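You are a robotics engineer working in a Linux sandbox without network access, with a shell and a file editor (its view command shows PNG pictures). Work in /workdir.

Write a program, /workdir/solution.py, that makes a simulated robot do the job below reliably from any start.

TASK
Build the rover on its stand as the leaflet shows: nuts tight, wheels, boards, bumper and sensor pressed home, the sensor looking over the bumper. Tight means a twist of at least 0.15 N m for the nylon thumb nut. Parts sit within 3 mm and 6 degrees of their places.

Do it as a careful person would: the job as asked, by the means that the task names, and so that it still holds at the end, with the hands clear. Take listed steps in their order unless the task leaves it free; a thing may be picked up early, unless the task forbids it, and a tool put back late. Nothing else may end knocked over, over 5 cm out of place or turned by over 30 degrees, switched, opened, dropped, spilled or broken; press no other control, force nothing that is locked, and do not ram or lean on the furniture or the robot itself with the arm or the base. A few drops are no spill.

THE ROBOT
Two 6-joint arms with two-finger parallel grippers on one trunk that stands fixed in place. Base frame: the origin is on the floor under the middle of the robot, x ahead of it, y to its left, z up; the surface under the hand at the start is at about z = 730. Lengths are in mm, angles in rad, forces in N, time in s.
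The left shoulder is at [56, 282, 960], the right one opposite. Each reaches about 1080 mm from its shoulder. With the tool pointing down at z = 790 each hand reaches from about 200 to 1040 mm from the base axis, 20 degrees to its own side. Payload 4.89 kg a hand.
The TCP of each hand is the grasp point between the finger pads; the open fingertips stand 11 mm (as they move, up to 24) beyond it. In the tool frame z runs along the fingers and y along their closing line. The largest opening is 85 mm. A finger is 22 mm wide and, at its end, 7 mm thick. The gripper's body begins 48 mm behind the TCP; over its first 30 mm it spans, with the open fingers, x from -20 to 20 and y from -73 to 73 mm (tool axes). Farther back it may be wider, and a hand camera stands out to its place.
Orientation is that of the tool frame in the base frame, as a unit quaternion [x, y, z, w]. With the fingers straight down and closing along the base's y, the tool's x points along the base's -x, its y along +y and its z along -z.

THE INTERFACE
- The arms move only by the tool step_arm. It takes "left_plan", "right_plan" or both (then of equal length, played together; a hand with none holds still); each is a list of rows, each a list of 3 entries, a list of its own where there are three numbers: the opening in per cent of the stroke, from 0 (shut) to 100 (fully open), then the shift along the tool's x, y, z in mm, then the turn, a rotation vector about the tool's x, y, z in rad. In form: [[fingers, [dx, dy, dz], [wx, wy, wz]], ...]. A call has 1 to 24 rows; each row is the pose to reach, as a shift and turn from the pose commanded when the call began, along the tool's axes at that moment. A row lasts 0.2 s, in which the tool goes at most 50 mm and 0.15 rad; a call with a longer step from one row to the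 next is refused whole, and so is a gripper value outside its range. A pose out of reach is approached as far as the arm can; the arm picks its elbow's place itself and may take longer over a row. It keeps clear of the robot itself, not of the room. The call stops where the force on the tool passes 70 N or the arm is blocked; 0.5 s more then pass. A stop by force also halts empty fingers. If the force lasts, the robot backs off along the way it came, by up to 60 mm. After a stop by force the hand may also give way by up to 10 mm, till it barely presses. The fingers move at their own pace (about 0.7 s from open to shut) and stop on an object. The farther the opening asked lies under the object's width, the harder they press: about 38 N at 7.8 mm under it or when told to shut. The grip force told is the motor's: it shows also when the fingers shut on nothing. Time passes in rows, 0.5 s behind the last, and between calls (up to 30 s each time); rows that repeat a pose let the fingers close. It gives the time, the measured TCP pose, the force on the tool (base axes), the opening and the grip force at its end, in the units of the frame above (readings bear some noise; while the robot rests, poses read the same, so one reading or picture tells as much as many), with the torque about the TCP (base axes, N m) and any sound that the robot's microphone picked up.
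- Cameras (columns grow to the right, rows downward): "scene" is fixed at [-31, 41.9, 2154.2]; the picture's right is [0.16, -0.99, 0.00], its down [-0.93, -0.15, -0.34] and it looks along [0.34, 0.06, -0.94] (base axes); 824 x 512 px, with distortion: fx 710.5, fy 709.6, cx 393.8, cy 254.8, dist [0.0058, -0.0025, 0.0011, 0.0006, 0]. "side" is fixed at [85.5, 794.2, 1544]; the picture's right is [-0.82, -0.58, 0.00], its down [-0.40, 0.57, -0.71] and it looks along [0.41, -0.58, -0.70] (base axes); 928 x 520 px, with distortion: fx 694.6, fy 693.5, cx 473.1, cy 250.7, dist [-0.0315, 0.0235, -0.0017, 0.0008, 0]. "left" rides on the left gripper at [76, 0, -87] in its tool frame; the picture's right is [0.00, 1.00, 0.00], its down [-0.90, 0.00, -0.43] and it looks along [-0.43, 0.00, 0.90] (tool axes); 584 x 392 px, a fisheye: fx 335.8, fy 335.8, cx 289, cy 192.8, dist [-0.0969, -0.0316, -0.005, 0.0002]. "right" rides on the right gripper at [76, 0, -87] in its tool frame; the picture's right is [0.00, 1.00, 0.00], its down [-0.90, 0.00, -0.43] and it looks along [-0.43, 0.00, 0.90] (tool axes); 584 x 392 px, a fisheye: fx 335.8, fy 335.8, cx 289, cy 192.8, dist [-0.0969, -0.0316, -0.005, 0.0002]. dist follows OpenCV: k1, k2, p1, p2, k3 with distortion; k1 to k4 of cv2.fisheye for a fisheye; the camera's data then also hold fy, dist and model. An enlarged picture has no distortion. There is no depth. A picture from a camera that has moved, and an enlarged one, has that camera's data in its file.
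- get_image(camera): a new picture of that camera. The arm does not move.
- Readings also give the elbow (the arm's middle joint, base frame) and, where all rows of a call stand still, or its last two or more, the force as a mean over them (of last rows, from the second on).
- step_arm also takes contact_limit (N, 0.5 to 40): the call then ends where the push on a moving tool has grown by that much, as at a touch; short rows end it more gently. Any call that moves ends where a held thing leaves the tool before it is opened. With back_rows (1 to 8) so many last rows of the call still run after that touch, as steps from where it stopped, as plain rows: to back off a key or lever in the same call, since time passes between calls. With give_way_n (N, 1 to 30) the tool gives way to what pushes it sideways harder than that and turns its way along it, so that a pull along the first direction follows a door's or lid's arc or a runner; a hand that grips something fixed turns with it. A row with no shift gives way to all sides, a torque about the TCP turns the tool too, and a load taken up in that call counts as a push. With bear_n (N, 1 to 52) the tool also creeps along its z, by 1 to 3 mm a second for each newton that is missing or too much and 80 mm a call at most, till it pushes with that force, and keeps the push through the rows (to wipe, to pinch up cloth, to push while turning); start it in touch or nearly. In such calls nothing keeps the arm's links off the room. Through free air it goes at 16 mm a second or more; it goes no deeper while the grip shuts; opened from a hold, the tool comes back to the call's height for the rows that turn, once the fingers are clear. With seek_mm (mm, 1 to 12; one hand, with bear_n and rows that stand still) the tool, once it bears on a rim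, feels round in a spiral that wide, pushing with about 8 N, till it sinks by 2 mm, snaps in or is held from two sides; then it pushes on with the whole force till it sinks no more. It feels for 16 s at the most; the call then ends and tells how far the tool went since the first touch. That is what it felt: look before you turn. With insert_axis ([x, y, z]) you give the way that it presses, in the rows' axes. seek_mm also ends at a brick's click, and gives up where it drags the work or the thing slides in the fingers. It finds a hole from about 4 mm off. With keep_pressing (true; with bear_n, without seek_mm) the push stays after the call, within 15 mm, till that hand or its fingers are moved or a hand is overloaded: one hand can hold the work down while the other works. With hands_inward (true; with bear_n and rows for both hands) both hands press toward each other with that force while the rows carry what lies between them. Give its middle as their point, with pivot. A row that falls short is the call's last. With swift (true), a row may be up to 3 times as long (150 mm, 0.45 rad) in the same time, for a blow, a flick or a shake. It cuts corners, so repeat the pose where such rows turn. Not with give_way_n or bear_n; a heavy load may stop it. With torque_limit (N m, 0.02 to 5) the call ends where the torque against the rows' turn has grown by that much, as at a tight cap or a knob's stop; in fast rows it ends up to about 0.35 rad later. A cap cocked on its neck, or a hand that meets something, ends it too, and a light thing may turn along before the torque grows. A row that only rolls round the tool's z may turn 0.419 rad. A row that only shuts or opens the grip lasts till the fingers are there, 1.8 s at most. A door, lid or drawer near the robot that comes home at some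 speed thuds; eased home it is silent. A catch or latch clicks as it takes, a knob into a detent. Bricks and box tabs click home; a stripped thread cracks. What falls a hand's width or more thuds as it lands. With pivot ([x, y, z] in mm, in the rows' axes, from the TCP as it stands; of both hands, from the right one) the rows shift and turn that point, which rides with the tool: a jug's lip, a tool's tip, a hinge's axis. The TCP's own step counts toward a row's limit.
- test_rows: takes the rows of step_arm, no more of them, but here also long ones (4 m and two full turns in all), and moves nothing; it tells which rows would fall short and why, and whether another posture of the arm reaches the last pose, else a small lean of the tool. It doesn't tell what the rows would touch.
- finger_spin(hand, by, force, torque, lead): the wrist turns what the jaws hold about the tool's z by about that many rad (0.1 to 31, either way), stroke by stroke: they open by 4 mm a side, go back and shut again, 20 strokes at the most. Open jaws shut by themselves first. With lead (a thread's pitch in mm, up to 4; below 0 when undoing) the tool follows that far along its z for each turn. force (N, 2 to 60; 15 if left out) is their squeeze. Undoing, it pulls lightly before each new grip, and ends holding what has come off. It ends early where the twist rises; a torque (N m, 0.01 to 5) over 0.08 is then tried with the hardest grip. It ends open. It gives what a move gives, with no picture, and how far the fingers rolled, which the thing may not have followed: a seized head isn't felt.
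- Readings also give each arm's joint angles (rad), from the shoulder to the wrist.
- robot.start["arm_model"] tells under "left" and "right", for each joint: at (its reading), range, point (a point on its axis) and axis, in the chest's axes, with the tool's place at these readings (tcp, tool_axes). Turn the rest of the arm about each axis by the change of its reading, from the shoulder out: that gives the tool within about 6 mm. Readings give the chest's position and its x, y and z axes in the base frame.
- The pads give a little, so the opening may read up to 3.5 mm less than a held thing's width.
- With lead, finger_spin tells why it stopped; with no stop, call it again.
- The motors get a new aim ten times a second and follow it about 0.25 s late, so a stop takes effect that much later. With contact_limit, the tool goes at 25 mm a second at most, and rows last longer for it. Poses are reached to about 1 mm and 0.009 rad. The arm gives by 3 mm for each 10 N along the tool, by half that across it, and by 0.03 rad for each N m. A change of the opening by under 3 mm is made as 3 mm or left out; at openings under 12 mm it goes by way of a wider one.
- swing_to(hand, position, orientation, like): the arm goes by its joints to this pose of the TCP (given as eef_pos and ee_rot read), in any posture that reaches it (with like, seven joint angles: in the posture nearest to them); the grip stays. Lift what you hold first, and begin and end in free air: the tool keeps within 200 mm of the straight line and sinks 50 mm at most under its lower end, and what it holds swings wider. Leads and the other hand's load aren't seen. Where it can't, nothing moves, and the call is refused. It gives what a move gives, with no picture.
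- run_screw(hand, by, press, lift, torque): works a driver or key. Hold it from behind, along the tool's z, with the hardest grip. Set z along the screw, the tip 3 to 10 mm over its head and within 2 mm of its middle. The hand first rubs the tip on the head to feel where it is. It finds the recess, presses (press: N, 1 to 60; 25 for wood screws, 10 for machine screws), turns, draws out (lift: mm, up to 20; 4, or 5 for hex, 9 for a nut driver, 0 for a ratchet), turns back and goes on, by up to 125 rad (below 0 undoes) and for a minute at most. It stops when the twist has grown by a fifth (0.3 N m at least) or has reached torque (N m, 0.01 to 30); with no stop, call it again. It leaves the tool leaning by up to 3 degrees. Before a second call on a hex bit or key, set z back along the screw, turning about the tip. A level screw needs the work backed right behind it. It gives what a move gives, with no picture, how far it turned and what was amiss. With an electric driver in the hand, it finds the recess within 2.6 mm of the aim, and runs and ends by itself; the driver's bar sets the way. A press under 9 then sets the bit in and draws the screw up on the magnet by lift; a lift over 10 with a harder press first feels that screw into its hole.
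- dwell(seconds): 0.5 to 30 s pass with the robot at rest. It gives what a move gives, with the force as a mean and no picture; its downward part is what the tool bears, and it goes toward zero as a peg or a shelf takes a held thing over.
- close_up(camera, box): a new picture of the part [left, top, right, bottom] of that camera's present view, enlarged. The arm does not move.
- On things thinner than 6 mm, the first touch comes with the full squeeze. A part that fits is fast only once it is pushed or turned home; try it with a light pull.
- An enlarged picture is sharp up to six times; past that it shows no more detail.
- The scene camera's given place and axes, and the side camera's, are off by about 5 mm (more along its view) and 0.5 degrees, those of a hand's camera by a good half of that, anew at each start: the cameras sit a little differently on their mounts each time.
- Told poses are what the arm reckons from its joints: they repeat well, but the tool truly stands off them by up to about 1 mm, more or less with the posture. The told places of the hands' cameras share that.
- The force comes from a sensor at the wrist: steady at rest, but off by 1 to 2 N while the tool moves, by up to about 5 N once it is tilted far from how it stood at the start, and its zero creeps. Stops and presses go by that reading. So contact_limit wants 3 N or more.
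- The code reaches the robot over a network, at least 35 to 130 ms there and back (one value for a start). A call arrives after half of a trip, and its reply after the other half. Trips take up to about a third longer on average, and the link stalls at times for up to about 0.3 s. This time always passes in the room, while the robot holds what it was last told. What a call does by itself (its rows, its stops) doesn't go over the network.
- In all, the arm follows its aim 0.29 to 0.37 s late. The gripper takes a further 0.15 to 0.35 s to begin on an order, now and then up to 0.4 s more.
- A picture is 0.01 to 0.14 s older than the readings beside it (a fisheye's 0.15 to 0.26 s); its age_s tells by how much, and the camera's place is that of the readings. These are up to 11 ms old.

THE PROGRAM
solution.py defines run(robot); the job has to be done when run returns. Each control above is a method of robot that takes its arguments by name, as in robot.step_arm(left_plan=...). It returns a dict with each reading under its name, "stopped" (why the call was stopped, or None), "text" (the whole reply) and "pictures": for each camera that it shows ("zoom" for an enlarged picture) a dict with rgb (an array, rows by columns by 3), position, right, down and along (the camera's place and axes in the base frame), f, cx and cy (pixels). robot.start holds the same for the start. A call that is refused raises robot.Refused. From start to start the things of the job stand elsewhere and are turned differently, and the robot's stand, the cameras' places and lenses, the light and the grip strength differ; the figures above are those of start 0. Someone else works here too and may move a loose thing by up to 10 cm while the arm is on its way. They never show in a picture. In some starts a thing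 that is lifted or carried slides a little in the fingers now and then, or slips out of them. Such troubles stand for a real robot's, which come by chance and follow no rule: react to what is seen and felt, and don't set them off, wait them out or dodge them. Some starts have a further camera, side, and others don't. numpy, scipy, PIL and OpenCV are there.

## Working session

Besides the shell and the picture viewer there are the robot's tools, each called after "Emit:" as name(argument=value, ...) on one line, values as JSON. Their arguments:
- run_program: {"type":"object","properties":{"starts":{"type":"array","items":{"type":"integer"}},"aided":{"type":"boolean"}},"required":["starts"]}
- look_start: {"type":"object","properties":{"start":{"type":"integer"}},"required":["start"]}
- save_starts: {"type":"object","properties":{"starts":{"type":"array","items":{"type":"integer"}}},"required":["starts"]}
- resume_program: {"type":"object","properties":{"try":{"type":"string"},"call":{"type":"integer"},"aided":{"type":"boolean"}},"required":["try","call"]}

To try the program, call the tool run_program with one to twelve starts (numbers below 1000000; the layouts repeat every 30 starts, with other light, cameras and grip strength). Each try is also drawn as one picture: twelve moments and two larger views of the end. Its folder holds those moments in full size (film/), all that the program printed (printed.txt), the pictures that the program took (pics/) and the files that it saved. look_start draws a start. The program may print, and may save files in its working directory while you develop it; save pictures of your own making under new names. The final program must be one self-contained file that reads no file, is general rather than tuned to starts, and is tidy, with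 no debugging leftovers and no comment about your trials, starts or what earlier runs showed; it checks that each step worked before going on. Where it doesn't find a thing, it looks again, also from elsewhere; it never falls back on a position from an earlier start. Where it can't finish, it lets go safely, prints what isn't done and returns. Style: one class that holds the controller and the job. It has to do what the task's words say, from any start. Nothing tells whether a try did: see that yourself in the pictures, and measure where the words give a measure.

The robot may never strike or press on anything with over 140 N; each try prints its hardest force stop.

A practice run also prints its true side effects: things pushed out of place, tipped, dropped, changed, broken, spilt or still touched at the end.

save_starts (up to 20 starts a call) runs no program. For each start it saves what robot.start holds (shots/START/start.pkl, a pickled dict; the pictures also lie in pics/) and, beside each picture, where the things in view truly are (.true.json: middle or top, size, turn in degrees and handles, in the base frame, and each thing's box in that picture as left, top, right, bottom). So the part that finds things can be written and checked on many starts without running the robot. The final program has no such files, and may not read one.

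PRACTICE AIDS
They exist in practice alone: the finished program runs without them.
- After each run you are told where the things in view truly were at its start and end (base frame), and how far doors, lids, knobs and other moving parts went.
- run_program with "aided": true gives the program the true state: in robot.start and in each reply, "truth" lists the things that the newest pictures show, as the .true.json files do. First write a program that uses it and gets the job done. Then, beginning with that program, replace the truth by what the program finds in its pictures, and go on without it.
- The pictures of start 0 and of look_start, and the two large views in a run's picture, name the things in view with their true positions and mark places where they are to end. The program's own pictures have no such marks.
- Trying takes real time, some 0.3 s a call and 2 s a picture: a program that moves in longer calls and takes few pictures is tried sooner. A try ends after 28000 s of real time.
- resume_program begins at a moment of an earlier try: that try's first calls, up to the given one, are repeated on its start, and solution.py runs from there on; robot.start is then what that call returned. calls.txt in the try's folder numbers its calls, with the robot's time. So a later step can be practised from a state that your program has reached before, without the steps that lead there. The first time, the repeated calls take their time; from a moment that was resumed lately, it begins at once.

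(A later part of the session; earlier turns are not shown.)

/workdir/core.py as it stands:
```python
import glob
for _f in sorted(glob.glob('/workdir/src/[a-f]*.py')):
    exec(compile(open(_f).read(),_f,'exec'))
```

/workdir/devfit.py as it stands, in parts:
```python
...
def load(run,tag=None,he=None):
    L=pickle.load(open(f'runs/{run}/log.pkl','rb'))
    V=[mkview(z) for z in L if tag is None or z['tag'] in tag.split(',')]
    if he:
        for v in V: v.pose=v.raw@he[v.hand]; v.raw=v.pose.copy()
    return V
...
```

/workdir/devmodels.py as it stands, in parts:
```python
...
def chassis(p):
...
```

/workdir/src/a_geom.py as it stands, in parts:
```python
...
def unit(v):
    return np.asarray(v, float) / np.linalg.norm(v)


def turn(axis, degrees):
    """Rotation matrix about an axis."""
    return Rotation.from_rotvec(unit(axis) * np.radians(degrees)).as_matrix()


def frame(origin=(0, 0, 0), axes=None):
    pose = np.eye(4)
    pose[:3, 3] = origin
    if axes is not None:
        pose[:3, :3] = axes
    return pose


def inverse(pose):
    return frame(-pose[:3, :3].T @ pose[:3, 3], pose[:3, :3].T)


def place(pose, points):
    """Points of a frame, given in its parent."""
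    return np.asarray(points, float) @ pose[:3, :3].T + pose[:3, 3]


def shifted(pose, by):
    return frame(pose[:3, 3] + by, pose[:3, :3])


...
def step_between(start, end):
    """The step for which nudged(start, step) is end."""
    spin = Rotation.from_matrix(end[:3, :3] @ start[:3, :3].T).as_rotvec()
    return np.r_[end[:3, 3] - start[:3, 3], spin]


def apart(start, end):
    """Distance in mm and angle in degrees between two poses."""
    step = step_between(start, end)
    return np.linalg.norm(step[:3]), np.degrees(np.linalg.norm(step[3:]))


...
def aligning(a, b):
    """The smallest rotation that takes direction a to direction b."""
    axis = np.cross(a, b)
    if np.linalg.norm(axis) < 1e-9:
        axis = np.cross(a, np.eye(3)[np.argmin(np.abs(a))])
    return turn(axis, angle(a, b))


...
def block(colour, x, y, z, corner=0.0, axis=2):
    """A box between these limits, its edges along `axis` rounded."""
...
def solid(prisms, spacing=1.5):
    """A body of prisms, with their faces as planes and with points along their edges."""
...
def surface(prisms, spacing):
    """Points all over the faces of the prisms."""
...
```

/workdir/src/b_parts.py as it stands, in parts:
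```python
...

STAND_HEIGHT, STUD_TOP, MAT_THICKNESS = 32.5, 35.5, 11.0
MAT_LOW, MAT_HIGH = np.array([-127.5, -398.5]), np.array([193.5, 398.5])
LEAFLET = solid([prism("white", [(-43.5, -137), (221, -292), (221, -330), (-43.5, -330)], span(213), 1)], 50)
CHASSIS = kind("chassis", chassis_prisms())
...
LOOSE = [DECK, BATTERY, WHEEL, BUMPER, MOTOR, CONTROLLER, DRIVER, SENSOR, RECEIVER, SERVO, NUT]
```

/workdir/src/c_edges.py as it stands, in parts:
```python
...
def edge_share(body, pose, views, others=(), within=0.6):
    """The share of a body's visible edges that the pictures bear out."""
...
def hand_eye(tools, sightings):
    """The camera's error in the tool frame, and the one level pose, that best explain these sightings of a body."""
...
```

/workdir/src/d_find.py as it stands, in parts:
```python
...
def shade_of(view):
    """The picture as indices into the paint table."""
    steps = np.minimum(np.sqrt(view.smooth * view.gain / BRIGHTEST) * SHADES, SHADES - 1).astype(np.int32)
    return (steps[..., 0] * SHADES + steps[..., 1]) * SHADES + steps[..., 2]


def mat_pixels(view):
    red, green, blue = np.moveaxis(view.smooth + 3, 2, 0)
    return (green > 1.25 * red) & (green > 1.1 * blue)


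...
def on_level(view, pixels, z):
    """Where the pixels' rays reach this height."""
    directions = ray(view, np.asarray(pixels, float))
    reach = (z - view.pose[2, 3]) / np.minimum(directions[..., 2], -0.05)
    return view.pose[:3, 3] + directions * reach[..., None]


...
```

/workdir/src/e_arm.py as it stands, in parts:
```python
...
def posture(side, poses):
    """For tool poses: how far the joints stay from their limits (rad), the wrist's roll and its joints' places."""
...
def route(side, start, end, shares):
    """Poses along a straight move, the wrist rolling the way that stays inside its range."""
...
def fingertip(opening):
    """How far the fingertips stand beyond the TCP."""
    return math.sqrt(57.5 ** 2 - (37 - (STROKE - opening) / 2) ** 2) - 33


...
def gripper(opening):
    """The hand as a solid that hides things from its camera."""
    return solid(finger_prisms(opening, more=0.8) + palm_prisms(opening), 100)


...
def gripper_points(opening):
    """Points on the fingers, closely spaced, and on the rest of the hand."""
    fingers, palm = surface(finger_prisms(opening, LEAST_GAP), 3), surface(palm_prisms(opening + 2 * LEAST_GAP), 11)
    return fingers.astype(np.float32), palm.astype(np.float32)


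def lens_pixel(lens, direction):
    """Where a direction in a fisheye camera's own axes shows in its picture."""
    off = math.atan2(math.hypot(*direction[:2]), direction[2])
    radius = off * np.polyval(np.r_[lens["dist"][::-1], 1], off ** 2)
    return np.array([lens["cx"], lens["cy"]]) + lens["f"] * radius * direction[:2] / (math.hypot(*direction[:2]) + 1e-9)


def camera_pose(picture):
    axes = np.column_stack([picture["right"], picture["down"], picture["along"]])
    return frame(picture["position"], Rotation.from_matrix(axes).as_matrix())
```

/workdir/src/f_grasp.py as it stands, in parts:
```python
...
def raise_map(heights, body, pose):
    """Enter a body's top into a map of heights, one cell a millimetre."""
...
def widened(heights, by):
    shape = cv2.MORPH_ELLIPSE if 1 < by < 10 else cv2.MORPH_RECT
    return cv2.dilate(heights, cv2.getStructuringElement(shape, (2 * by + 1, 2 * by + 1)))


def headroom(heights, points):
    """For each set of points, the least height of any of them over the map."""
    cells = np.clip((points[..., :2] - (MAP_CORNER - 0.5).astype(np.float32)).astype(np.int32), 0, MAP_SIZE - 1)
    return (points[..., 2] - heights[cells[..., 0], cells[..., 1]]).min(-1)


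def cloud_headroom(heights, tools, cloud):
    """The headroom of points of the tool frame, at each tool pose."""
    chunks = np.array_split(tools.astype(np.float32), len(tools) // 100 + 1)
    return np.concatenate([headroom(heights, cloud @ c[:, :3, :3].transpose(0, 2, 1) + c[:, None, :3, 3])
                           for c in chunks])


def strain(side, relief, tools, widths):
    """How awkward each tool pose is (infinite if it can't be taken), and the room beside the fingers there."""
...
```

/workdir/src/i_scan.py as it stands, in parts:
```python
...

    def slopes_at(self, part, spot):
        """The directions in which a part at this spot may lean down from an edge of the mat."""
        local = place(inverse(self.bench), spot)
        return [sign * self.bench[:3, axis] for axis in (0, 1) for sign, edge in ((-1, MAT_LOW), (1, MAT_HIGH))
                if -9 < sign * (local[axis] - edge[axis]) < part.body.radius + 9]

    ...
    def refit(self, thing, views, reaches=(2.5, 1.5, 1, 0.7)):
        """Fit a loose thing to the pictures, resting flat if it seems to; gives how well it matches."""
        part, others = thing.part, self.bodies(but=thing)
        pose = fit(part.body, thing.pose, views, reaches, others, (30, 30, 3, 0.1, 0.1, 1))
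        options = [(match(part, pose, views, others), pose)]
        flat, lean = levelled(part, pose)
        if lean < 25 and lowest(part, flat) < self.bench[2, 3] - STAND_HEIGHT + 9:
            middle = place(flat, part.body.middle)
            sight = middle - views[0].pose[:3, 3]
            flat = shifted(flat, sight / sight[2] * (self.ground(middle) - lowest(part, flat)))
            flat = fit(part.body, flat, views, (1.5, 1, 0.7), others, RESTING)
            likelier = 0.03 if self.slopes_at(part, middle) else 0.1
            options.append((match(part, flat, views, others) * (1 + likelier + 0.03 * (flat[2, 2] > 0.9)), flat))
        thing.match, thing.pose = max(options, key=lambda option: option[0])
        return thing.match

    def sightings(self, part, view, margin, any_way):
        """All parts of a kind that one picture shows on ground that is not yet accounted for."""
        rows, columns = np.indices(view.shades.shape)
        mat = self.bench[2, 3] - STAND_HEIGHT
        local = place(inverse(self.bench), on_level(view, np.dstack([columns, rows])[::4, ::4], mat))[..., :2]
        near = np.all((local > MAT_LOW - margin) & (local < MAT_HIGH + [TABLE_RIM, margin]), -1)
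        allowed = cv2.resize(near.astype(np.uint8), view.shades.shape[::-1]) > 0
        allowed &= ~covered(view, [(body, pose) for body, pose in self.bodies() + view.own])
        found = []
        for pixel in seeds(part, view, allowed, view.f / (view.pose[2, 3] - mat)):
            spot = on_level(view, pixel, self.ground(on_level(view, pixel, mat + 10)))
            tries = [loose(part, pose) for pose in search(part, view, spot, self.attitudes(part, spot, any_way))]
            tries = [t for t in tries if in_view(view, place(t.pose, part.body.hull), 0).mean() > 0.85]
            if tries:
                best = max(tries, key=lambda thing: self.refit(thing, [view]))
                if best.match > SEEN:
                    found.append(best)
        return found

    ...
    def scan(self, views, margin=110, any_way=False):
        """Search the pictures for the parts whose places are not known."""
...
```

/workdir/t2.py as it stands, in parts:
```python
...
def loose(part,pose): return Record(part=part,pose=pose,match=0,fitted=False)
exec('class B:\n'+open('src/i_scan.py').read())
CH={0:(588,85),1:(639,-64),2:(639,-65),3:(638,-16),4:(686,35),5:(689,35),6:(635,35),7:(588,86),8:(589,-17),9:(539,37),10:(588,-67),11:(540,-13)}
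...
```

```bash
cd /workdir; cat > src/g_arms.py <<'E'
# ---------------------------------------------------------------- the job

SEEN, TABLE_RIM = 0.45, 60
LOOK_HEIGHT, HOVER = 400.0, 40.0


class Trouble(Exception):
    """Something didn't go as planned; the step may be tried again."""


def thing_at(part, pose):
    return Record(part=part, pose=pose, match=0.0, fitted=False)


class RoverBuilder:
    """Drives the two arms and their cameras, and builds the rover."""

    def __init__(self, robot):
        self.robot, self.told = robot, dict(robot.start)
        self.hands, self.things, self.bench, self.maps = {}, [], None, {}
        for side in SIDES:
            hand = Record(side=side, lens=robot.start["pictures"][side], offset=np.zeros(3), eye=np.eye(4),
                          gain=np.ones(3, np.float32), fingers=100.0, load=None, grip=None)
            hand.aim = self.tool(hand)
            hand.mount = inverse(hand.aim) @ camera_pose(hand.lens)
            self.hands[side] = hand

    # ------------------------------------------------------------ moving the arms

    def tool(self, hand):
        axes = Rotation.from_quat(self.told[hand.side + "_ee_rot"]).as_matrix()
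        return frame(self.told[hand.side + "_eef_pos"] + hand.offset, axes)

    def opening(self, hand):
        return self.told[hand.side + "_opening"]

    def play(self, hand, poses, **options):
        """One call that takes the tool through these poses; gives why it was stopped, if it was."""
        rows = [[hand.fingers, step[:3, 3].tolist(), Rotation.from_matrix(step[:3, :3]).as_rotvec().tolist()]
                for step in inverse(hand.aim) @ np.array(poses)]
        reply = self.robot.step_arm(**{hand.side + "_plan": rows}, **options)
        self.told.update(reply)
        astray = apart(poses[-1], self.tool(hand)) > np.array([5, 3])
        hand.aim = self.tool(hand) if reply["stopped"] or "bear_n" in options or astray.any() else poses[-1]
        if reply["stopped"] or astray.any() and "bear_n" not in options: trace("STOP", reply["stopped"], apart(poses[-1], self.tool(hand)))  #dev
        return reply["stopped"]

    def glide(self, hand, target, stride=46.0, **options):
        """A straight move that starts and ends gently; gives why it was stopped, if it was."""
        start = hand.aim
        rows = max(apart(start, target)[0] / stride, route(hand.side, start, target, [1])[1] / 0.135)
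        legs = int(rows // 19) + 1
        count = int(np.ceil(rows / legs)) + 2 + (rows > 0.3)
        pace = np.minimum(3, np.minimum(np.arange(count), np.arange(count)[::-1]) + 1)
        for leg in range(legs):
            stopped = self.play(hand, route(hand.side, start, target, (leg + np.cumsum(pace) / pace.sum()) / legs)[0],
                                **options)
            if stopped:
                return stopped
        return None

    def move(self, hand, *targets, **options):
        for target in targets:
            if max(apart(hand.aim, target)) > 0.05:
                stopped = self.glide(hand, target, **options)
                if stopped:
                    raise Trouble(f"the {hand.side} arm was stopped ({stopped})")

    def settle(self, hand):
        """Wait till the arm is at rest."""
        self.told.update(self.robot.dwell(seconds=0.5))
        if np.any(apart(hand.aim, self.tool(hand)) > np.array([1.2, 0.7])):
            trace("resync", np.round(apart(hand.aim, self.tool(hand)), 2))  #dev
            hand.aim = self.tool(hand)

    def set_fingers(self, hand, opening):
        hand.fingers = float(np.clip(100 * opening / STROKE, 0, 100))
        self.play(hand, [hand.aim] * 2)

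    def lift_needed(self, hand, path):
        """How far a path of tool poses has to be raised to pass well over everything."""
        relief = self.relief()
        cloud = np.vstack([*gripper_points(round(self.opening(hand))), *gripper_points(round(hand.fingers * STROKE / 100))])
        if hand.load:
            cloud = np.vstack([cloud, place(hand.grip, surface(hand.load.part.body.prisms, 6))])
        return max(12 - cloud_headroom(relief[8], path, cloud[::2].astype(np.float32)).min(),
                   70 - headroom(relief[60], posture(hand.side, path).places).min())

    def travel(self, hand, target):
        """Take the hand to a pose over all that stands on the table, with the other arm out of the way."""
        def through(*poses):
            return np.vstack([route(hand.side, a, b, np.linspace(0, 1, 25 + int(apart(a, b)[0] / 10)))[0]
                              for a, b in zip(poses, poses[1:])])

        def raised(pose, z):
            return shifted(pose, EZ * max(0, z - pose[2, 3]))

        for other in self.hands.values():
            if other is not hand:
                self.park(other)
        between = frame((hand.aim[:3, 3] + target[:3, 3]) / 2, DOWN)
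        for stops in ([hand.aim, target], [hand.aim, between, target]):
            if self.lift_needed(hand, through(*stops)) > 0:
                height = self.lift_needed(hand, through(*[shifted(p, -EZ * p[2, 3]) for p in stops]))
                stops = [hand.aim] + [raised(p, height) for p in stops] + [target]
            if posture(hand.side, through(*stops)).margin.min() > -0.05:
                break
        self.move(hand, *stops[1:])

    def park(self, hand):
        """Draw an arm back to its own side."""
        rest = frame((430, 480 * SIDES[hand.side], TABLE + LOOK_HEIGHT), DOWN)
        if apart(hand.aim, rest)[0] > 20:
            height = max(hand.aim[2, 3], TABLE + 200)
            if self.bench is not None:
                path = route(hand.side, hand.aim, rest, np.linspace(0, 1, 80))[0]
                path[:, 2, 3] = 0
                height = max(hand.aim[2, 3], self.lift_needed(hand, path))
            self.move(hand, shifted(hand.aim, EZ * (height - hand.aim[2, 3])),
                      shifted(rest, EZ * max(0, height - rest[2, 3])), rest)

E
cat > src/h_look.py <<'E'
    # ------------------------------------------------------------ looking

    def look(self, hand, point, half):
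        """An enlarged picture from the hand's camera, `half` mm to each side of a point."""
        tool = self.tool(hand)
        local = place(inverse(tool @ hand.eye @ hand.mount), point)
        left, right = (lens_pixel(hand.lens, (local + EX * side * half) / local[2]) for side in (-1, 1))
        rows, columns = hand.lens["rgb"].shape[:2]
        row = int(np.clip((left[1] + right[1]) / 2, 8, rows - 8))
        box = [int(np.clip(left[0], 0, columns - 40)), row - 8, int(np.clip(right[0], 40, columns)), row + 8]
        picture = self.robot.close_up(camera=hand.side, box=box)["pictures"]["zoom"]
        view = Record(rgb=picture["rgb"], f=picture["f"], centre=np.array([picture["cx"], picture["cy"]]), tool=tool,
                      pose=tool @ hand.eye @ inverse(tool) @ shifted(camera_pose(picture), hand.offset),
                      smooth=cv2.GaussianBlur(picture["rgb"], (0, 0), 0.8).astype(np.float32),
                      own=[(gripper(round(self.opening(hand))), tool)], gain=hand.gain)
        view.shades = shade_of(view)
        return view

    def go_to_see(self, hand, point, toward, distance, yaws=range(0, 360, 30)):
        """Bring the camera to look at a point from this direction, or from as near to it as there is room."""
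        clear_of_fingers = turn(EY, -12) @ EZ
        for farther, upright in ((0, 0), (50, 0), (0, 1), (80, 1), (200, 4)):
            way = unit(unit(toward) + upright * EZ)
            axes = [aligning(axes @ clear_of_fingers, -way) @ axes for axes in (turn(EZ, a) @ DOWN for a in yaws)]
            tools = np.array([frame(point + (distance + farther) * way - a @ hand.mount[:3, 3], a) for a in axes])
            costs = strain(hand.side, self.relief(), tools, np.full(len(tools), STROKE))[0]
            costs += [apart(tool, hand.aim)[1] / 200 + apart(tool, frame(axes=DOWN))[1] / 200 for tool in tools]
            for i in np.argsort(costs)[:min(4, np.isfinite(costs).sum())]:
                if self.lift_needed(hand, tools[i:i + 1]) < -10:
                    hand.fingers = hand.fingers if hand.load else 100.0
                    self.travel(hand, tools[i])
                    return self.settle(hand)
        raise Trouble(f"the {hand.side} camera can't be brought over {np.round(point)}")

    def find_mat(self, hand, y):
        """A first guess at the chassis's pose, from the green mat seen from high up; None if it doesn't show whole."""
        self.move(hand, frame((600, y, TABLE + LOOK_HEIGHT + 20), DOWN))
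        self.settle(hand)
        view = self.look(hand, place(self.tool(hand) @ hand.mount, (0, -120, 400)), 430)
        mask = cv2.morphologyEx(mat_pixels(view).astype(np.uint8), cv2.MORPH_OPEN, np.ones((5, 5)))
        _, labels, stats, _ = cv2.connectedComponentsWithStats(mask)
        areas = stats[1:, cv2.CC_STAT_AREA]
        pixels = np.argwhere(np.isin(labels, 1 + np.flatnonzero(areas > 0.2 * areas.max(initial=0))))[:, ::-1]
        if len(pixels) < 1000:
            return None
        points = on_level(view, pixels, TABLE + MAT_THICKNESS)[:, :2]
        middle, size, degrees = cv2.minAreaRect(points.astype(np.float32))
        trace("mat", np.round(middle), np.round(size), degrees)  #dev
        if np.any(np.abs(np.sort(size) - (MAT_HIGH - MAT_LOW)) > 45):
            return None
        yaw = (degrees + 90 * (size[0] > size[1]) + 90) % 180 + 90
        return frame((*middle, TABLE + MAT_THICKNESS + STAND_HEIGHT), turn(EZ, yaw)) @ frame((*-(MAT_LOW + MAT_HIGH) / 2, 0))

    def calibrate(self, hand):
        """Learn how the hand's camera sits from views of the chassis; gives where this arm finds the chassis."""
        side, body, views = SIDES[hand.side], CHASSIS.body, []
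        for toward, distance, yaw in (((-0.2, 0.1 * side, 1), 340, 0), ((-0.55, 0, 1), 270, 0), ((0, 0.6 * side, 1), 270, -60),
                                      ((0.25, 0.1 * side, 1), 280, -130), ((-0.1, -0.45 * side, 1), 270, 60),
                                      ((-0.3, 0.3 * side, 1), 260, 130)):
            self.go_to_see(hand, self.bench[:3, 3], toward, distance, [side * (yaw + more) for more in (0, -20, 20)])
            views.append(self.look(hand, self.bench[:3, 3], 145))
        starts = [fit(body, self.bench @ frame((x, y, 0)), views[:1], (5, 3, 2, 1), spread=LEVEL)
                  for x in (-9, 0, 9) for y in (-9, 0, 9)]
        pose = max(starts, key=lambda start: edge_share(body, start, views[:1]))
        for reaches, spread in (((5, 4, 3, 2, 1.5, 1), LEVEL), ((2, 1.5, 1, 0.7), FREE), ((1, 0.7, 0.5, 0.5), FREE)):
            sightings = [fit(body, pose, [view], reaches, spread=spread) for view in views]
            shares = [edge_share(body, seen, [view]) for seen, view in zip(sightings, views)]
            eye, pose = hand_eye([view.tool for view in views], sightings)
            trace("cal", np.round(shares, 2), show(np.eye(4), eye), np.round(pose[:3, 3], 2), np.round([apart(pose, v.tool @ eye @ inverse(v.tool) @ s) for v, s in zip(views, sightings)], 2).T.tolist())  #dev
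            hand.eye = eye @ hand.eye
            for view in views:
                view.pose = view.tool @ eye @ inverse(view.tool) @ view.pose
        if np.median(shares) < 0.35:
            raise Trouble("the chassis doesn't show where the mat has it")
        mat = np.vstack([view.smooth[mat_pixels(view)][::9] for view in views])
        hand.gain = (PAINTS["mat"][:3] / np.median(mat, 0)).astype(np.float32)
        return pose

    def sweep(self, hand, shift=(0, 0), toward=(-0.2, 0, 1)):
        """Pictures that cover the half of the mat on this hand's side, and the table around it."""
        views = []
        for y in (115, 345):
            middle = place(self.bench, ((MAT_LOW + MAT_HIGH)[0] / 2 + shift[0], -SIDES[hand.side] * (y + shift[1]), -STAND_HEIGHT))
            self.go_to_see(hand, middle, toward, 440)
            views += [self.look(hand, middle + x * EX, 170) for x in (-100, 100)]
        return views

    def survey(self):
        """Find the chassis, calibrate both cameras on it, and find the loose parts."""
        left, right = self.hands["left"], self.hands["right"]
        for hand in (left, right):
            self.move(hand, shifted(hand.aim, EZ * (TABLE + LOOK_HEIGHT - hand.aim[2, 3])))
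        self.park(right)
        for y in (20, -60, 100):
            self.bench = self.find_mat(left, y)
            if self.bench is not None:
                break
        else:
            raise Trouble("the mat wasn't found")
        self.things = [thing_at(CHASSIS, self.bench)]
        self.things[0].fitted = True
        self.bench = self.things[0].pose = self.calibrate(left)
        views = self.sweep(left)
        right.offset = self.bench[:3, 3] - self.calibrate(right)[:3, 3]
        right.aim = shifted(right.aim, right.offset)
        self.scan(views + self.sweep(right))

E
python3 - <<'E'
s=open('src/i_scan.py').read()
s=s.replace('loose(part, pose)','thing_at(part, pose)')
s=s.replace('''    def slopes_at(''','''    def relief(self, but=None):
        """Maps of the heights of all that stands on the table, widened by various margins."""
        bodies = self.bodies(but)
        key = b"".join(pose.tobytes() for _, pose in bodies)
        if key not in self.maps:
            heights = np.full(MAP_SIZE, -np.inf, np.float32)
            for body, pose in bodies + [(FURNITURE, self.bench)]:
                raise_map(heights, body, pose)
            self.maps = dict(list(self.maps.items())[-1:])
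            self.maps[key] = {by: widened(heights, by) for by in (0, 1, 2, 4, 8, 60)}
        return self.maps[key]

    def slopes_at(''')
s=s.replace('''            heights = np.full(MAP_SIZE, -np.inf, np.float32)
            for body, pose in bodies + [(FURNITURE, self.bench)]:''','''            heights = np.full(MAP_SIZE, self.bench[2, 3] - STAND_HEIGHT - MAT_THICKNESS, np.float32)
            for body, pose in bodies + [(MAT, self.bench)]:''')
open('src/i_scan.py','w').write(s)
s=open('src/b_parts.py').read()
s=s.replace('STAND_HEIGHT, STUD_TOP, MAT_THICKNESS = 32.5, 35.5, 11.0','TABLE, MAT_THICKNESS, STAND_HEIGHT, STUD_TOP = 730.0, 11.0, 32.5, 35.5')
s=s.replace('LEAFLET = ','MAT = solid([block("mat", *zip(MAT_LOW, MAT_HIGH), (-STAND_HEIGHT - MAT_THICKNESS, -STAND_HEIGHT))], 50)\nLEAFLET = ')
open('src/b_parts.py','w').write(s)
E
cat > build.py <<'E'
"""build.py [final] : concatenate src into solution.py (dev build has the trace lines and devtail)"""
import glob,sys,re
final='final' in sys.argv
out=''
for f in sorted(glob.glob('/workdir/src/[a-z]_*.py')):
    t=open(f).read().rstrip('\n')+'\n'
    out+=('' if not out else '\n' if t.startswith('    ') else '\n\n')+t
if final:
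    out=''.join(l for l in out.splitlines(True) if not l.rstrip().endswith('#dev'))
else:
    out+='\n\n'+open('/workdir/devtail.py').read()
    if len(sys.argv)>1: out+='\n\n'+open(sys.argv[1]).read()
open('/workdir/solution.py' if 'lib' not in sys.argv else '/workdir/lib.py','w').write(out)
compile(out,'s','exec'); print(len(out.splitlines()),'lines')
E
cat > devtail.py <<'E'
# dev only
import pickle, os, time, sys, traceback
np.set_printoptions(precision=2, suppress=True, linewidth=220)
DEV = Record(b=None, calls=0, n=0, quiet=False, file=None)
def trace(*a):
    line = f"[{DEV.calls} {DEV.b.told['time_s'] if DEV.b else 0:.0f}] " + " ".join(f"{x:.2f}" if isinstance(x, (float, np.floating)) else str(x) for x in a)
    if DEV.file is None: DEV.file = open('trace.txt', 'a') if DEV.b and DEV.b.robot else sys.stdout
    DEV.file.write(line + "\n"); DEV.file.flush()
def show(a, b): return step_between(a, b) * [1, 1, 1, 57.3, 57.3, 57.3]
PARTS = {p.name: p for p in LOOSE + [CHASSIS]}
class Pick(pickle.Pickler):
    def persistent_id(s, o):
        if isinstance(o, Record) and hasattr(o, 'body') and hasattr(o, 'holds'): return 'p' + o.name
class Unpick(pickle.Unpickler):
    def persistent_load(s, i): return PARTS[i[1:]]
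class Counting:
    def __init__(s, robot): s.robot, s.start, s.Refused = robot, robot.start, robot.Refused
    def __getattr__(s, name):
        def call(**k):
            DEV.calls += 1
            r = getattr(s.robot, name)(**k)
            if name in ('finger_spin',) or 'seek_mm' in k or 'bear_n' in k or any('sound' in x or 'heard' in x for x in r):
                trace(name, {a: v for a, v in k.items() if 'plan' not in a}, {a: v for a, v in r.items() if not any(x in a for x in ('pictures', 'text', 'eef_pos', 'ee_rot', 'joint', 'elbow', 'chest', 'time_s', 'ft_force', 'moment', 'opening', 'grip_force', 'mean force')) and v})
            return r
        return call
def checkpoint(b, tag):
    state = {k: v for k, v in b.__dict__.items() if k not in ('robot', 'maps', 'told')}
    state['told'] = {k: v for k, v in b.told.items() if k != 'pictures'}; state['calls'] = DEV.calls; state['n'] = DEV.n
    os.makedirs('ck', exist_ok=True)
    with open(f'ck/{DEV.calls:04d}.pkl', 'wb') as f: Pick(f).dump(state)
    trace('CHECKPOINT', tag)
def restore(robot, path):
    b = RoverBuilder.__new__(RoverBuilder); b.robot = Counting(robot) if robot else None; b.maps = {}
    b.__dict__.update(Unpick(open(path, 'rb')).load()); DEV.calls = b.calls; DEV.n = b.n; DEV.b = b
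    return b
def fresh(robot):
    DEV.b = RoverBuilder(Counting(robot)); return DEV.b
_look = RoverBuilder.look
def look(self, hand, point, half):
    v = _look(self, hand, point, half); DEV.n += 1; os.makedirs('views', exist_ok=True); v.n = DEV.calls
    d = {k: x for k, x in v.__dict__.items() if k not in ('smooth', 'shades', 'own', 'rgb')}
    d.update(jpg=cv2.imencode('.jpg', v.rgb, [1, 97, cv2.IMWRITE_JPEG_SAMPLING_FACTOR, cv2.IMWRITE_JPEG_SAMPLING_FACTOR_444])[1], opening=self.opening(hand), side=hand.side, things=self.things, load=hand.load, grip=hand.grip, bench=self.bench, why=sys._getframe(1).f_code.co_name)
    with open(f'views/{DEV.calls:04d}.pkl', 'wb') as f: Pick(f).dump(d)
    return v
RoverBuilder.look = look
def load_view(path):
    v = Record(**Unpick(open(path, 'rb')).load()); v.rgb = cv2.imdecode(v.jpg, 1); v.smooth = cv2.GaussianBlur(v.rgb, (0, 0), 0.8).astype(np.float32)
    v.own = [(gripper(round(v.opening)), v.tool)]; v.shades = shade_of(v); return v
E
cat > x1.py <<'E'
def run(robot):
    b=fresh(robot); b.survey(); checkpoint(b,'survey')
    trace([(t.part.name,round(t.match,2)) for t in b.things])
    # touch test
    for h in b.hands.values():
        spot=place(b.bench,(150,-SIDES[h.side]*0,0)); rel=b.relief()
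        c=[place(b.bench,(x,-SIDES[h.side]*y,-STAND_HEIGHT)) for x in range(-60,160,10) for y in range(100,360,10)]
        c=[p for p in c if headroom(widened(rel[0],30),p[None,None])[0]>-.5] if 0 else c
        w=widened(rel[0],28); c=[p for p in c if headroom(w,p[None,None])[0]>-.5]
        p=c[len(c)//2]; b.set_fingers(h,0); b.travel(h,frame(p+EZ*(fingertip(0)+30),DOWN)); b.move(h,frame(p+EZ*(fingertip(0)+6),DOWN))
        b.glide(h,frame(p+EZ*(fingertip(0)-6),DOWN),stride=1,contact_limit=4); b.settle(h)
        print(h.side,'touch',round(b.tool(h)[2,3]-fingertip(b.opening(h))-p[2],2),b.told[h.side+'_ft_force'],'bench z',round(b.bench[2,3]-h.offset[2],2),'offset',h.offset,show(np.eye(4),h.eye))
        b.move(h,shifted(h.aim,EZ*50))
E
python3 build.py x1.py
```

```text
1304 lines
```

Emit:
run_program(starts=[12,13,14,15])

```text
start 12: the program ran to its end; ended at 157 s after 75 calls; force stops 0; side effects: none; picture: runs/010_start12/film.png
truly, at the start (base frame, mm): battery pack middle [532.0, -249.0, 751.0], turned 2.0 degrees; gear motor middle [593.0, 312.0, 753.0], turned 67.0 degrees; gear motor middle [776.0, 309.0, 753.0], turned 79.0 degrees; gear motor middle [692.0, 283.0, 757.0], turned -178.0 degrees; gear motor middle [498.0, 197.0, 757.0], turned -9.0 degrees; top deck middle [708.0, 90.0, 749.0], turned -92.0 degrees; head servo middle [510.0, -15.0, 758.0], turned 42.0 degrees; rover wheel middle [573.0, -340.0, 751.0], turned -90.0 degrees; rover wheel middle [532.0, -445.0, 751.0], turned -123.0 degrees; rover wheel middle [748.0, -359.0, 751.0], turned 106.0 degrees; rover wheel middle [835.0, -408.0, 747.0], turned -1.0 degrees; nylon thumb nut middle [834.0, 211.0, 741.0], turned 91.0 degrees; nylon thumb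 nut middle [636.0, -15.0, 748.0], turned 5.0 degrees; drive controller middle [654.0, -421.0, 748.0], turned -124.0 degrees; motor driver board middle [738.0, -433.0, 752.0], turned -54.0 degrees; remote receiver middle [629.0, -237.0, 750.0], turned 131.0 degrees
truly, at the end (base frame, mm): battery pack middle [532.0, -249.0, 751.0], turned 2.0 degrees; gear motor middle [593.0, 312.0, 753.0], turned 67.0 degrees; gear motor middle [776.0, 309.0, 753.0], turned 79.0 degrees; gear motor middle [692.0, 283.0, 757.0], turned -178.0 degrees; gear motor middle [498.0, 197.0, 757.0], turned -9.0 degrees; top deck middle [708.0, 90.0, 749.0], turned -92.0 degrees; head servo middle [510.0, -15.0, 758.0], turned 42.0 degrees; rover wheel middle [573.0, -340.0, 751.0], turned -90.0 degrees; rover wheel middle [532.0, -445.0, 751.0], turned -123.0 degrees; rover wheel middle [748.0, -359.0, 751.0], turned 106.0 degrees; rover wheel middle [835.0, -408.0, 747.0], turned -1.0 degrees; nylon thumb nut middle [834.0, 211.0, 741.0], turned 91.0 degrees; nylon thumb nut middle [636.0, -15.0, 748.0], turned 5.0 degrees; drive controller middle [654.0, -421.0, 748.0], turned -124.0 degrees; motor driver board middle [738.0, -433.0, 752.0], turned -54.0 degrees; remote receiver middle [629.0, -237.0, 750.0], turned 131.0 degrees
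left touch -1.66 [-0.5, 0.2, 1.0] bench z 775.03 offset [0. 0. 0.] [-3.4  -2.3   2.51  0.14 -0.1   0.37]
right touch -0.25 [-0.1, 0.0, 0.4] bench z 773.52 offset [-0.7   0.24  1.51] [-1.26 -2.42  2.18 -0.1   0.16  0.19]

start 13: the program ran to its end; ended at 150 s after 75 calls; force stops 0; side effects: none; picture: runs/010_start13/film.png
truly, at the start (base frame, mm): battery pack middle [625.0, -326.0, 751.0], turned -5.0 degrees; gear motor middle [488.0, 172.0, 757.0], turned 165.0 degrees; gear motor middle [454.0, 256.0, 757.0], turned -159.0 degrees; gear motor middle [726.0, 298.0, 753.0], turned 163.0 degrees; gear motor middle [803.0, 135.0, 752.0], turned -157.0 degrees; top deck middle [638.0, 143.0, 749.0], turned 26.0 degrees; head servo middle [474.0, -24.0, 758.0], turned 132.0 degrees; rover wheel middle [734.0, -446.0, 751.0], turned 169.0 degrees; rover wheel middle [507.0, -450.0, 751.0], turned -135.0 degrees; rover wheel middle [491.0, -321.0, 751.0], turned 87.0 degrees; rover wheel middle [607.0, -437.0, 751.0], turned 158.0 degrees; nylon thumb nut middle [792.0, 242.0, 737.0], turned 113.0 degrees; nylon thumb nut middle [667.0, 5.0, 748.0], turned -91.0 degrees; drive controller middle [703.0, -349.0, 748.0], turned -124.0 degrees; motor driver board middle [782.0, -376.0, 742.0], turned -28.0 degrees; remote receiver middle [538.0, -233.0, 750.0], turned -116.0 degrees
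truly, at the end (base frame, mm): battery pack middle [625.0, -326.0, 751.0], turned -5.0 degrees; gear motor middle [488.0, 172.0, 757.0], turned 165.0 degrees; gear motor middle [454.0, 256.0, 757.0], turned -159.0 degrees; gear motor middle [726.0, 298.0, 753.0], turned 163.0 degrees; gear motor middle [803.0, 135.0, 752.0], turned -157.0 degrees; top deck middle [638.0, 143.0, 749.0], turned 26.0 degrees; head servo middle [474.0, -24.0, 758.0], turned 132.0 degrees; rover wheel middle [734.0, -446.0, 751.0], turned 169.0 degrees; rover wheel middle [507.0, -450.0, 751.0], turned -135.0 degrees; rover wheel middle [491.0, -321.0, 751.0], turned 87.0 degrees; rover wheel middle [607.0, -437.0, 751.0], turned 158.0 degrees; nylon thumb nut middle [792.0, 242.0, 737.0], turned 113.0 degrees; nylon thumb nut middle [667.0, 5.0, 748.0], turned -91.0 degrees; drive controller middle [703.0, -349.0, 748.0], turned -124.0 degrees; motor driver board middle [782.0, -376.0, 742.0], turned -28.0 degrees; remote receiver middle [538.0, -233.0, 750.0], turned -116.0 degrees
left touch -2.09 [0.1, -0.3, 1.0] bench z 774.76 offset [0. 0. 0.] [-1.88  0.85  8.3   0.24 -0.01 -0.2 ]
right touch -0.84 [0.2, -0.4, 0.6] bench z 774.01 offset [-0.11  2.29  0.75] [ 0.35  3.63  0.79 -0.4   0.07 -0.23]

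start 14: the program ran to its end; ended at 155 s after 75 calls; force stops 0; side effects: none; picture: runs/010_start14/film.png
truly, at the start (base frame, mm): battery pack middle [381.0, -233.0, 751.0], turned -165.0 degrees; gear motor middle [332.0, 135.0, 754.0], turned -111.0 degrees; gear motor middle [684.0, 216.0, 753.0], turned 60.0 degrees; gear motor middle [459.0, 268.0, 757.0], turned 35.0 degrees; gear motor middle [361.0, 227.0, 757.0], turned 177.0 degrees; top deck middle [558.0, 90.0, 749.0], turned -92.0 degrees; head servo middle [383.0, 50.0, 758.0], turned -29.0 degrees; rover wheel middle [412.0, -353.0, 751.0], turned 56.0 degrees; rover wheel middle [424.0, -432.0, 751.0], turned -90.0 degrees; rover wheel middle [529.0, -321.0, 751.0], turned -86.0 degrees; rover wheel middle [662.0, -422.0, 751.0], turned 90.0 degrees; nylon thumb nut middle [570.0, 279.0, 748.0], turned -28.0 degrees; nylon thumb nut middle [511.0, -20.0, 748.0], turned -152.0 degrees; drive controller middle [588.0, -425.0, 748.0], turned -117.0 degrees; motor driver board middle [590.0, -233.0, 752.0], turned -47.0 degrees; remote receiver middle [597.0, -355.0, 750.0], turned 20.0 degrees
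truly, at the end (base frame, mm): battery pack middle [381.0, -233.0, 751.0], turned -165.0 degrees; gear motor middle [332.0, 135.0, 754.0], turned -111.0 degrees; gear motor middle [684.0, 216.0, 753.0], turned 60.0 degrees; gear motor middle [459.0, 268.0, 757.0], turned 35.0 degrees; gear motor middle [361.0, 227.0, 757.0], turned 177.0 degrees; top deck middle [558.0, 90.0, 749.0], turned -92.0 degrees; head servo middle [383.0, 50.0, 758.0], turned -29.0 degrees; rover wheel middle [412.0, -353.0, 751.0], turned 56.0 degrees; rover wheel middle [424.0, -432.0, 751.0], turned -90.0 degrees; rover wheel middle [529.0, -321.0, 751.0], turned -86.0 degrees; rover wheel middle [662.0, -422.0, 751.0], turned 90.0 degrees; nylon thumb nut middle [570.0, 279.0, 748.0], turned -28.0 degrees; nylon thumb nut middle [511.0, -20.0, 748.0], turned -152.0 degrees; drive controller middle [588.0, -425.0, 748.0], turned -117.0 degrees; motor driver board middle [590.0, -233.0, 752.0], turned -47.0 degrees; remote receiver middle [597.0, -355.0, 750.0], turned 20.0 degrees
left touch -1.52 [0.6, 1.1, 0.4] bench z 774.59 offset [0. 0. 0.] [ 2.88  0.78  1.02 -0.22  0.13 -0.05]
right touch -0.59 [0.1, -0.3, 0.4] bench z 773.76 offset [-0.04 -0.4   0.83] [ 2.16 -1.61  2.15  0.21 -0.27  0.07]

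start 15: the program ran to its end; ended at 151 s after 75 calls; force stops 0; side effects: none; picture: runs/010_start15/film.png
truly, at the start (base frame, mm): battery pack middle [414.0, -201.0, 751.0], turned 48.0 degrees; gear motor middle [307.0, 150.0, 741.0], turned 87.0 degrees; gear motor middle [369.0, 298.0, 757.0], turned -64.0 degrees; gear motor middle [399.0, 207.0, 757.0], turned 135.0 degrees; gear motor middle [535.0, 370.0, 746.0], turned 75.0 degrees; top deck middle [505.0, 234.0, 749.0], turned -3.0 degrees; head servo middle [364.0, 61.0, 758.0], turned -17.0 degrees; rover wheel middle [424.0, -290.0, 751.0], turned -90.0 degrees; rover wheel middle [424.0, -382.0, 751.0], turned -90.0 degrees; rover wheel middle [548.0, -280.0, 751.0], turned 173.0 degrees; rover wheel middle [521.0, -364.0, 751.0], turned -179.0 degrees; nylon thumb nut middle [682.0, 205.0, 737.0], turned -162.0 degrees; nylon thumb nut middle [334.0, -14.0, 741.0], turned 119.0 degrees; drive controller middle [668.0, -363.0, 743.0], turned 120.0 degrees; motor driver board middle [535.0, -213.0, 752.0], turned 95.0 degrees; remote receiver middle [601.0, -378.0, 750.0], turned -70.0 degrees
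truly, at the end (base frame, mm): battery pack middle [414.0, -201.0, 751.0], turned 48.0 degrees; gear motor middle [307.0, 150.0, 741.0], turned 87.0 degrees; gear motor middle [369.0, 298.0, 757.0], turned -64.0 degrees; gear motor middle [399.0, 207.0, 757.0], turned 135.0 degrees; gear motor middle [535.0, 370.0, 746.0], turned 75.0 degrees; top deck middle [505.0, 234.0, 749.0], turned -3.0 degrees; head servo middle [364.0, 61.0, 758.0], turned -17.0 degrees; rover wheel middle [424.0, -290.0, 751.0], turned -90.0 degrees; rover wheel middle [424.0, -382.0, 751.0], turned -90.0 degrees; rover wheel middle [548.0, -280.0, 751.0], turned 173.0 degrees; rover wheel middle [521.0, -364.0, 751.0], turned -179.0 degrees; nylon thumb nut middle [682.0, 205.0, 737.0], turned -162.0 degrees; nylon thumb nut middle [334.0, -14.0, 741.0], turned 119.0 degrees; drive controller middle [668.0, -363.0, 743.0], turned 120.0 degrees; motor driver board middle [535.0, -213.0, 752.0], turned 95.0 degrees; remote receiver middle [601.0, -378.0, 750.0], turned -70.0 degrees
left touch -1.9 [0.3, 0.3, 0.3] bench z 775.68 offset [0. 0. 0.] [-0.56  0.06 -2.75  0.03  0.1  -0.24]
right touch -0.12 [-0.5, 0.1, 0.0] bench z 773.09 offset [-0.54  0.06  2.59] [-0.31  0.17  2.44 -0.12 -0.07 -0.32]
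```

```bash
cd /workdir; cat runs/010_start12/trace.txt; cut -c1-330 runs/010_start1[345]/trace.txt | grep -v CHECK
```

```text
[6 9] mat [ 653. -107.] [321. 810.] 0.36
[25 39] cal [0.76 0.71 0.35 0.48 0.38 0.7 ] [-2.38 -2.1  -0.39  0.02 -0.    0.05] [ 686.17 -114.41  777.95] [[0.39, 1.05, 1.16, 2.96, 0.44, 0.53], [0.03, 0.04, 0.31, 0.08, 0.06, 0.1]]
[25 39] cal [0.76 0.71 0.64 0.71 0.46 0.74] [-0.42  0.08  1.9   0.18 -0.17  0.31] [ 687.14 -114.77  776.1 ] [[0.15, 0.49, 0.35, 0.68, 0.79, 0.21], [0.05, 0.09, 0.62, 0.84, 0.09, 0.07]]
[25 39] cal [0.75 0.72 0.8  0.8  0.8  0.74] [-0.62 -0.27  1.01 -0.06  0.08  0.02] [ 687.43 -114.97  775.03] [[0.1, 0.15, 0.24, 0.16, 0.1, 0.15], [0.08, 0.03, 0.05, 0.12, 0.11, 0.06]]
[53 90] cal [0.77 0.7  0.79 0.75 0.8  0.73] [-0.77 -1.94  2.04 -0.    0.01 -0.01] [ 688.18 -115.11  773.65] [[0.23, 0.05, 0.21, 0.26, 0.29, 0.3], [0.01, 0.03, 0.03, 0.05, 0.02, 0.1]]
[53 90] cal [0.78 0.7  0.79 0.76 0.8  0.77] [-0.52 -0.45  0.13 -0.1   0.16  0.17] [ 688.13 -115.2   773.53] [[0.25, 0.16, 0.22, 0.04, 0.27, 0.09], [0.16, 0.07, 0.07, 0.15, 0.12, 0.12]]
[53 90] cal [0.78 0.7  0.79 0.76 0.8  0.77] [ 0.02 -0.04  0.01 -0.01 -0.    0.03] [ 688.13 -115.2   773.52] [[0.24, 0.16, 0.22, 0.07, 0.28, 0.07], [0.13, 0.05, 0.09, 0.12, 0.12, 0.11]]
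[61 109] CHECKPOINT survey
[61 109] [('chassis', 0.0), ('deck', np.float64(0.81)), ('battery', np.float64(0.88)), ('wheel', np.float64(0.72)), ('wheel', np.float64(0.71)), ('wheel', np.float64(0.71)), ('wheel', np.float64(0.62)), ('bumper', np.float64(0.93)), ('motor', np.float64(0.76)), ('motor', np.float64(0.68)), ('motor', np.float64(0.67)), ('motor', np.float64(0.62)), ('controller', np.float64(0.84)), ('motor driver', np.float64(0.69)), ('sensor', np.float64(0.7)), ('receiver', np.float64(0.49)), ('servo', np.float64(0.63)), ('nut', np.float64(0.67)), ('nut', np.float64(0.5))]
[66 137] STOP stopped in row 13 (left hand): the force on the tool changed by as much as was asked; the commanded pose now lies on the row's line, as far along as the tool got (np.float64(4.355203234982882), np.float64(0.19847820387383824))
[73 154] STOP stopped in row 12 (right hand): the force on the tool changed by as much as was asked; the commanded pose now lies on the row's line, as far along as the tool got (np.float64(5.929714901487428), np.float64(0.34377364576002545))
[6 8] mat [604. -98.] [325. 841.] 0.04
[25 36] cal [0.8  0.76 0.83 0.83 0.38 0.8 ] [-1.7  -0.03  7.63  0.01 -0.01 -0.01] [ 637.84 -112.66  775.39] [[0.29, 0.26, 0.17, 0.45, 2.31, 0.48], [0.05, 0.04, 0.02, 0.02, 0.23, 0.06]]
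[25 36] cal [0.8  0.75 0.83 0.84 0.81 0.8 ] [-0.17  0.88  0.66  0.23 -0.   -0.16] [ 638.01 -112.87  774.78] [[0.2, 0.26, 0.18, 0.18, 0.13, 0.4], [0.17, 0.11, 0.17, 0.21, 0.19, 0.2]]
[25 36] cal [0.8  0.76 0.83 0.83 0.81 0.8 ] [-0.01  0.02  0.01  0.    0.   -0.03] [ 638.02 -112.87  774.76] [[0.18, 0.27, 0.16, 0.19, 0.14, 0.42], [0.21, 0.09, 0.17, 0.23, 0.18, 0.23]]
[53 86] cal [0.74 0.7  0.77 0.27 0.8  0.37] [ 0.16  3.47  1.77  0.   -0.    0.  ] [ 638.53 -116.74  773.72] [[0.96, 0.54, 1.97, 6.46, 1.18, 2.88], [0.09, 0.03, 0.07, 0.75, 0.07, 0.05]]
[53 86] cal [0.75 0.71 0.77 0.48 0.81 0.43] [ 0.2  -0.24 -0.59 -0.39  0.   -0.31] [ 638.35 -115.68  773.9 ] [[0.37, 0.17, 0.67, 0.5, 0.47, 1.51], [0.15, 0.07, 0.19, 0.76, 0.09, 0.87]]
[53 86] cal [0.75 0.71 0.78 0.48 0.81 0.72] [-0.04  0.39 -0.36 -0.01  0.07  0.07] [ 638.13 -115.16  774.01] [[0.13, 0.19, 0.13, 0.75, 0.36, 0.17], [0.14, 0.09, 0.17, 0.7, 0.12, 0.44]]
[61 104] [('chassis', 0.0), ('deck', np.float64(0.87)), ('battery', np.float64(0.8)), ('wheel', np.float64(0.78)), ('wheel', np.float64(0.77)), ('wheel', np.float64(0.7)), ('wheel', np.float64(0.7)), ('bumper', np.float64(0.85)), ('motor', np.float64(0.82)), ('motor', np.float64(0.72)), ('motor', np.float64(0.71)), ('motor', np.
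[66 131] STOP stopped in row 12 (left hand): the force on the tool changed by as much as was asked; the commanded pose now lies on the row's line, as far along as the tool got (np.float64(3.9156946830766586), np.float64(0.11459152082900374))
[73 147] STOP stopped in row 11 (right hand): the force on the tool changed by as much as was asked; the commanded pose now lies on the row's line, as far along as the tool got (np.float64(5.358408275772977), np.float64(0.16205682887044848))
[6 8] mat [ 514. -121.] [798. 331.] 89.69
[25 38] cal [0.76 0.73 0.79 0.54 0.5  0.36] [2.31 1.05 0.73 0.01 0.02 0.04] [ 538.85 -116.17  775.11] [[0.42, 0.39, 0.37, 2.3, 0.58, 0.89], [0.08, 0.05, 0.1, 0.05, 0.28, 0.79]]
[25 38] cal [0.77 0.74 0.8  0.77 0.78 0.6 ] [ 0.34 -0.4  -0.08 -0.23  0.13 -0.11] [ 538.31 -115.54  775.  ] [[0.12, 0.14, 0.19, 0.31, 0.12, 0.17], [0.09, 0.14, 0.09, 0.1, 0.1, 0.54]]
[25 38] cal [0.78 0.74 0.8  0.77 0.78 0.75] [ 0.23  0.12  0.38 -0.   -0.02  0.01] [ 538.24 -115.4   774.59] [[0.15, 0.12, 0.14, 0.18, 0.06, 0.21], [0.04, 0.1, 0.09, 0.03, 0.08, 0.09]]
[53 89] cal [0.78 0.72 0.78 0.77 0.79 0.42] [ 1.01 -2.02  1.22  0.    0.   -0.  ] [ 538.32 -114.74  774.72] [[0.25, 0.4, 0.51, 0.2, 0.55, 1.02], [0.03, 0.06, 0.02, 0.02, 0.06, 0.08]]
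[53 89] cal [0.78 0.73 0.79 0.79 0.8  0.72] [ 1.08  0.5   0.76  0.22 -0.26  0.15] [ 538.31 -114.96  773.91] [[0.14, 0.38, 0.21, 0.08, 0.24, 0.24], [0.1, 0.07, 0.06, 0.03, 0.06, 0.27]]
[53 89] cal [0.78 0.74 0.79 0.79 0.8  0.74] [ 0.06 -0.08  0.17 -0.02 -0.01 -0.07] [ 538.28 -115.    773.76] [[0.15, 0.37, 0.2, 0.05, 0.27, 0.39], [0.07, 0.06, 0.06, 0.04, 0.07, 0.05]]
[61 107] [('chassis', 0.0), ('deck', np.float64(0.77)), ('battery', np.float64(0.9)), ('wheel', np.float64(0.78)), ('wheel', np.float64(0.78)), ('wheel', np.float64(0.73)), ('wheel', np.float64(0.68)), ('bumper', np.float64(0.85)), ('motor', np.float64(0.75)), ('motor', np.float64(0.74)), ('motor', np.float64(0.71)), ('motor', n
[66 136] STOP stopped in row 11 (left hand): the force on the tool changed by as much as was asked; the commanded pose now lies on the row's line, as far along as the tool got (np.float64(4.508737028458647), np.float64(0.11459152082899748))
[73 152] STOP stopped in row 11 (right hand): the force on the tool changed by as much as was asked; the commanded pose now lies on the row's line, as far along as the tool got (np.float64(5.380175661620806), np.float64(0.2562340885739404))
[6 9] mat [506. -65.] [793. 319.] 89.85
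[25 38] cal [0.69 0.66 0.72 0.73 0.74 0.69] [-0.23 -0.09 -2.65  0.01 -0.    0.01] [537.93 -65.04 775.62] [[0.15, 0.37, 0.23, 0.03, 0.18, 0.37], [0.01, 0.01, 0.02, 0.03, 0.01, 0.03]]
[25 38] cal [0.68 0.66 0.73 0.72 0.74 0.68] [-0.33  0.16 -0.07  0.03  0.1  -0.21] [537.92 -65.04 775.65] [[0.2, 0.36, 0.24, 0.06, 0.14, 0.46], [0.05, 0.07, 0.1, 0.07, 0.12, 0.08]]
[25 38] cal [0.68 0.65 0.73 0.72 0.74 0.68] [ 0.   -0.   -0.02 -0.01 -0.   -0.05] [537.92 -65.04 775.68] [[0.2, 0.36, 0.23, 0.06, 0.15, 0.42], [0.06, 0.08, 0.09, 0.08, 0.12, 0.09]]
[53 87] cal [0.82 0.72 0.81 0.78 0.81 0.82] [-0.54  0.47  2.39 -0.01  0.   -0.01] [538.46 -65.11 773.11] [[0.08, 0.16, 0.16, 0.17, 0.07, 0.23], [0.01, 0.04, 0.05, 0.01, 0.01, 0.08]]
[53 87] cal [0.82 0.72 0.81 0.79 0.81 0.83] [ 0.22 -0.27  0.05 -0.1  -0.06 -0.28] [538.47 -65.09 773.09] [[0.16, 0.15, 0.1, 0.13, 0.1, 0.25], [0.15, 0.02, 0.08, 0.1, 0.06, 0.05]]
[53 87] cal [0.82 0.72 0.81 0.79 0.81 0.84] [ 0.01 -0.04  0.01 -0.01 -0.   -0.02] [538.46 -65.1  773.09] [[0.15, 0.16, 0.1, 0.11, 0.13, 0.25], [0.11, 0.01, 0.09, 0.05, 0.06, 0.04]]
[61 105] [('chassis', 0.0), ('deck', np.float64(0.84)), ('wheel', np.float64(0.8)), ('wheel', np.float64(0.78)), ('wheel', np.float64(0.75)), ('wheel', np.float64(0.74)), ('bumper', np.float64(0.84)), ('motor', np.float64(0.76)), ('motor', np.float64(0.71)), ('motor', np.float64(0.7)), ('motor', np.float64(0.68)), ('controller',
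[66 132] STOP stopped in row 13 (left hand): the force on the tool changed by as much as was asked; the commanded pose now lies on the row's line, as far along as the tool got (np.float64(4.128206785912663), np.float64(0.11459152082900098))
[73 148] STOP stopped in row 9 (right hand): the force on the tool changed by as much as was asked; the commanded pose now lies on the row's line, as far along as the tool got (np.float64(5.8898338812636775), np.float64(0.2806902870644535))
```

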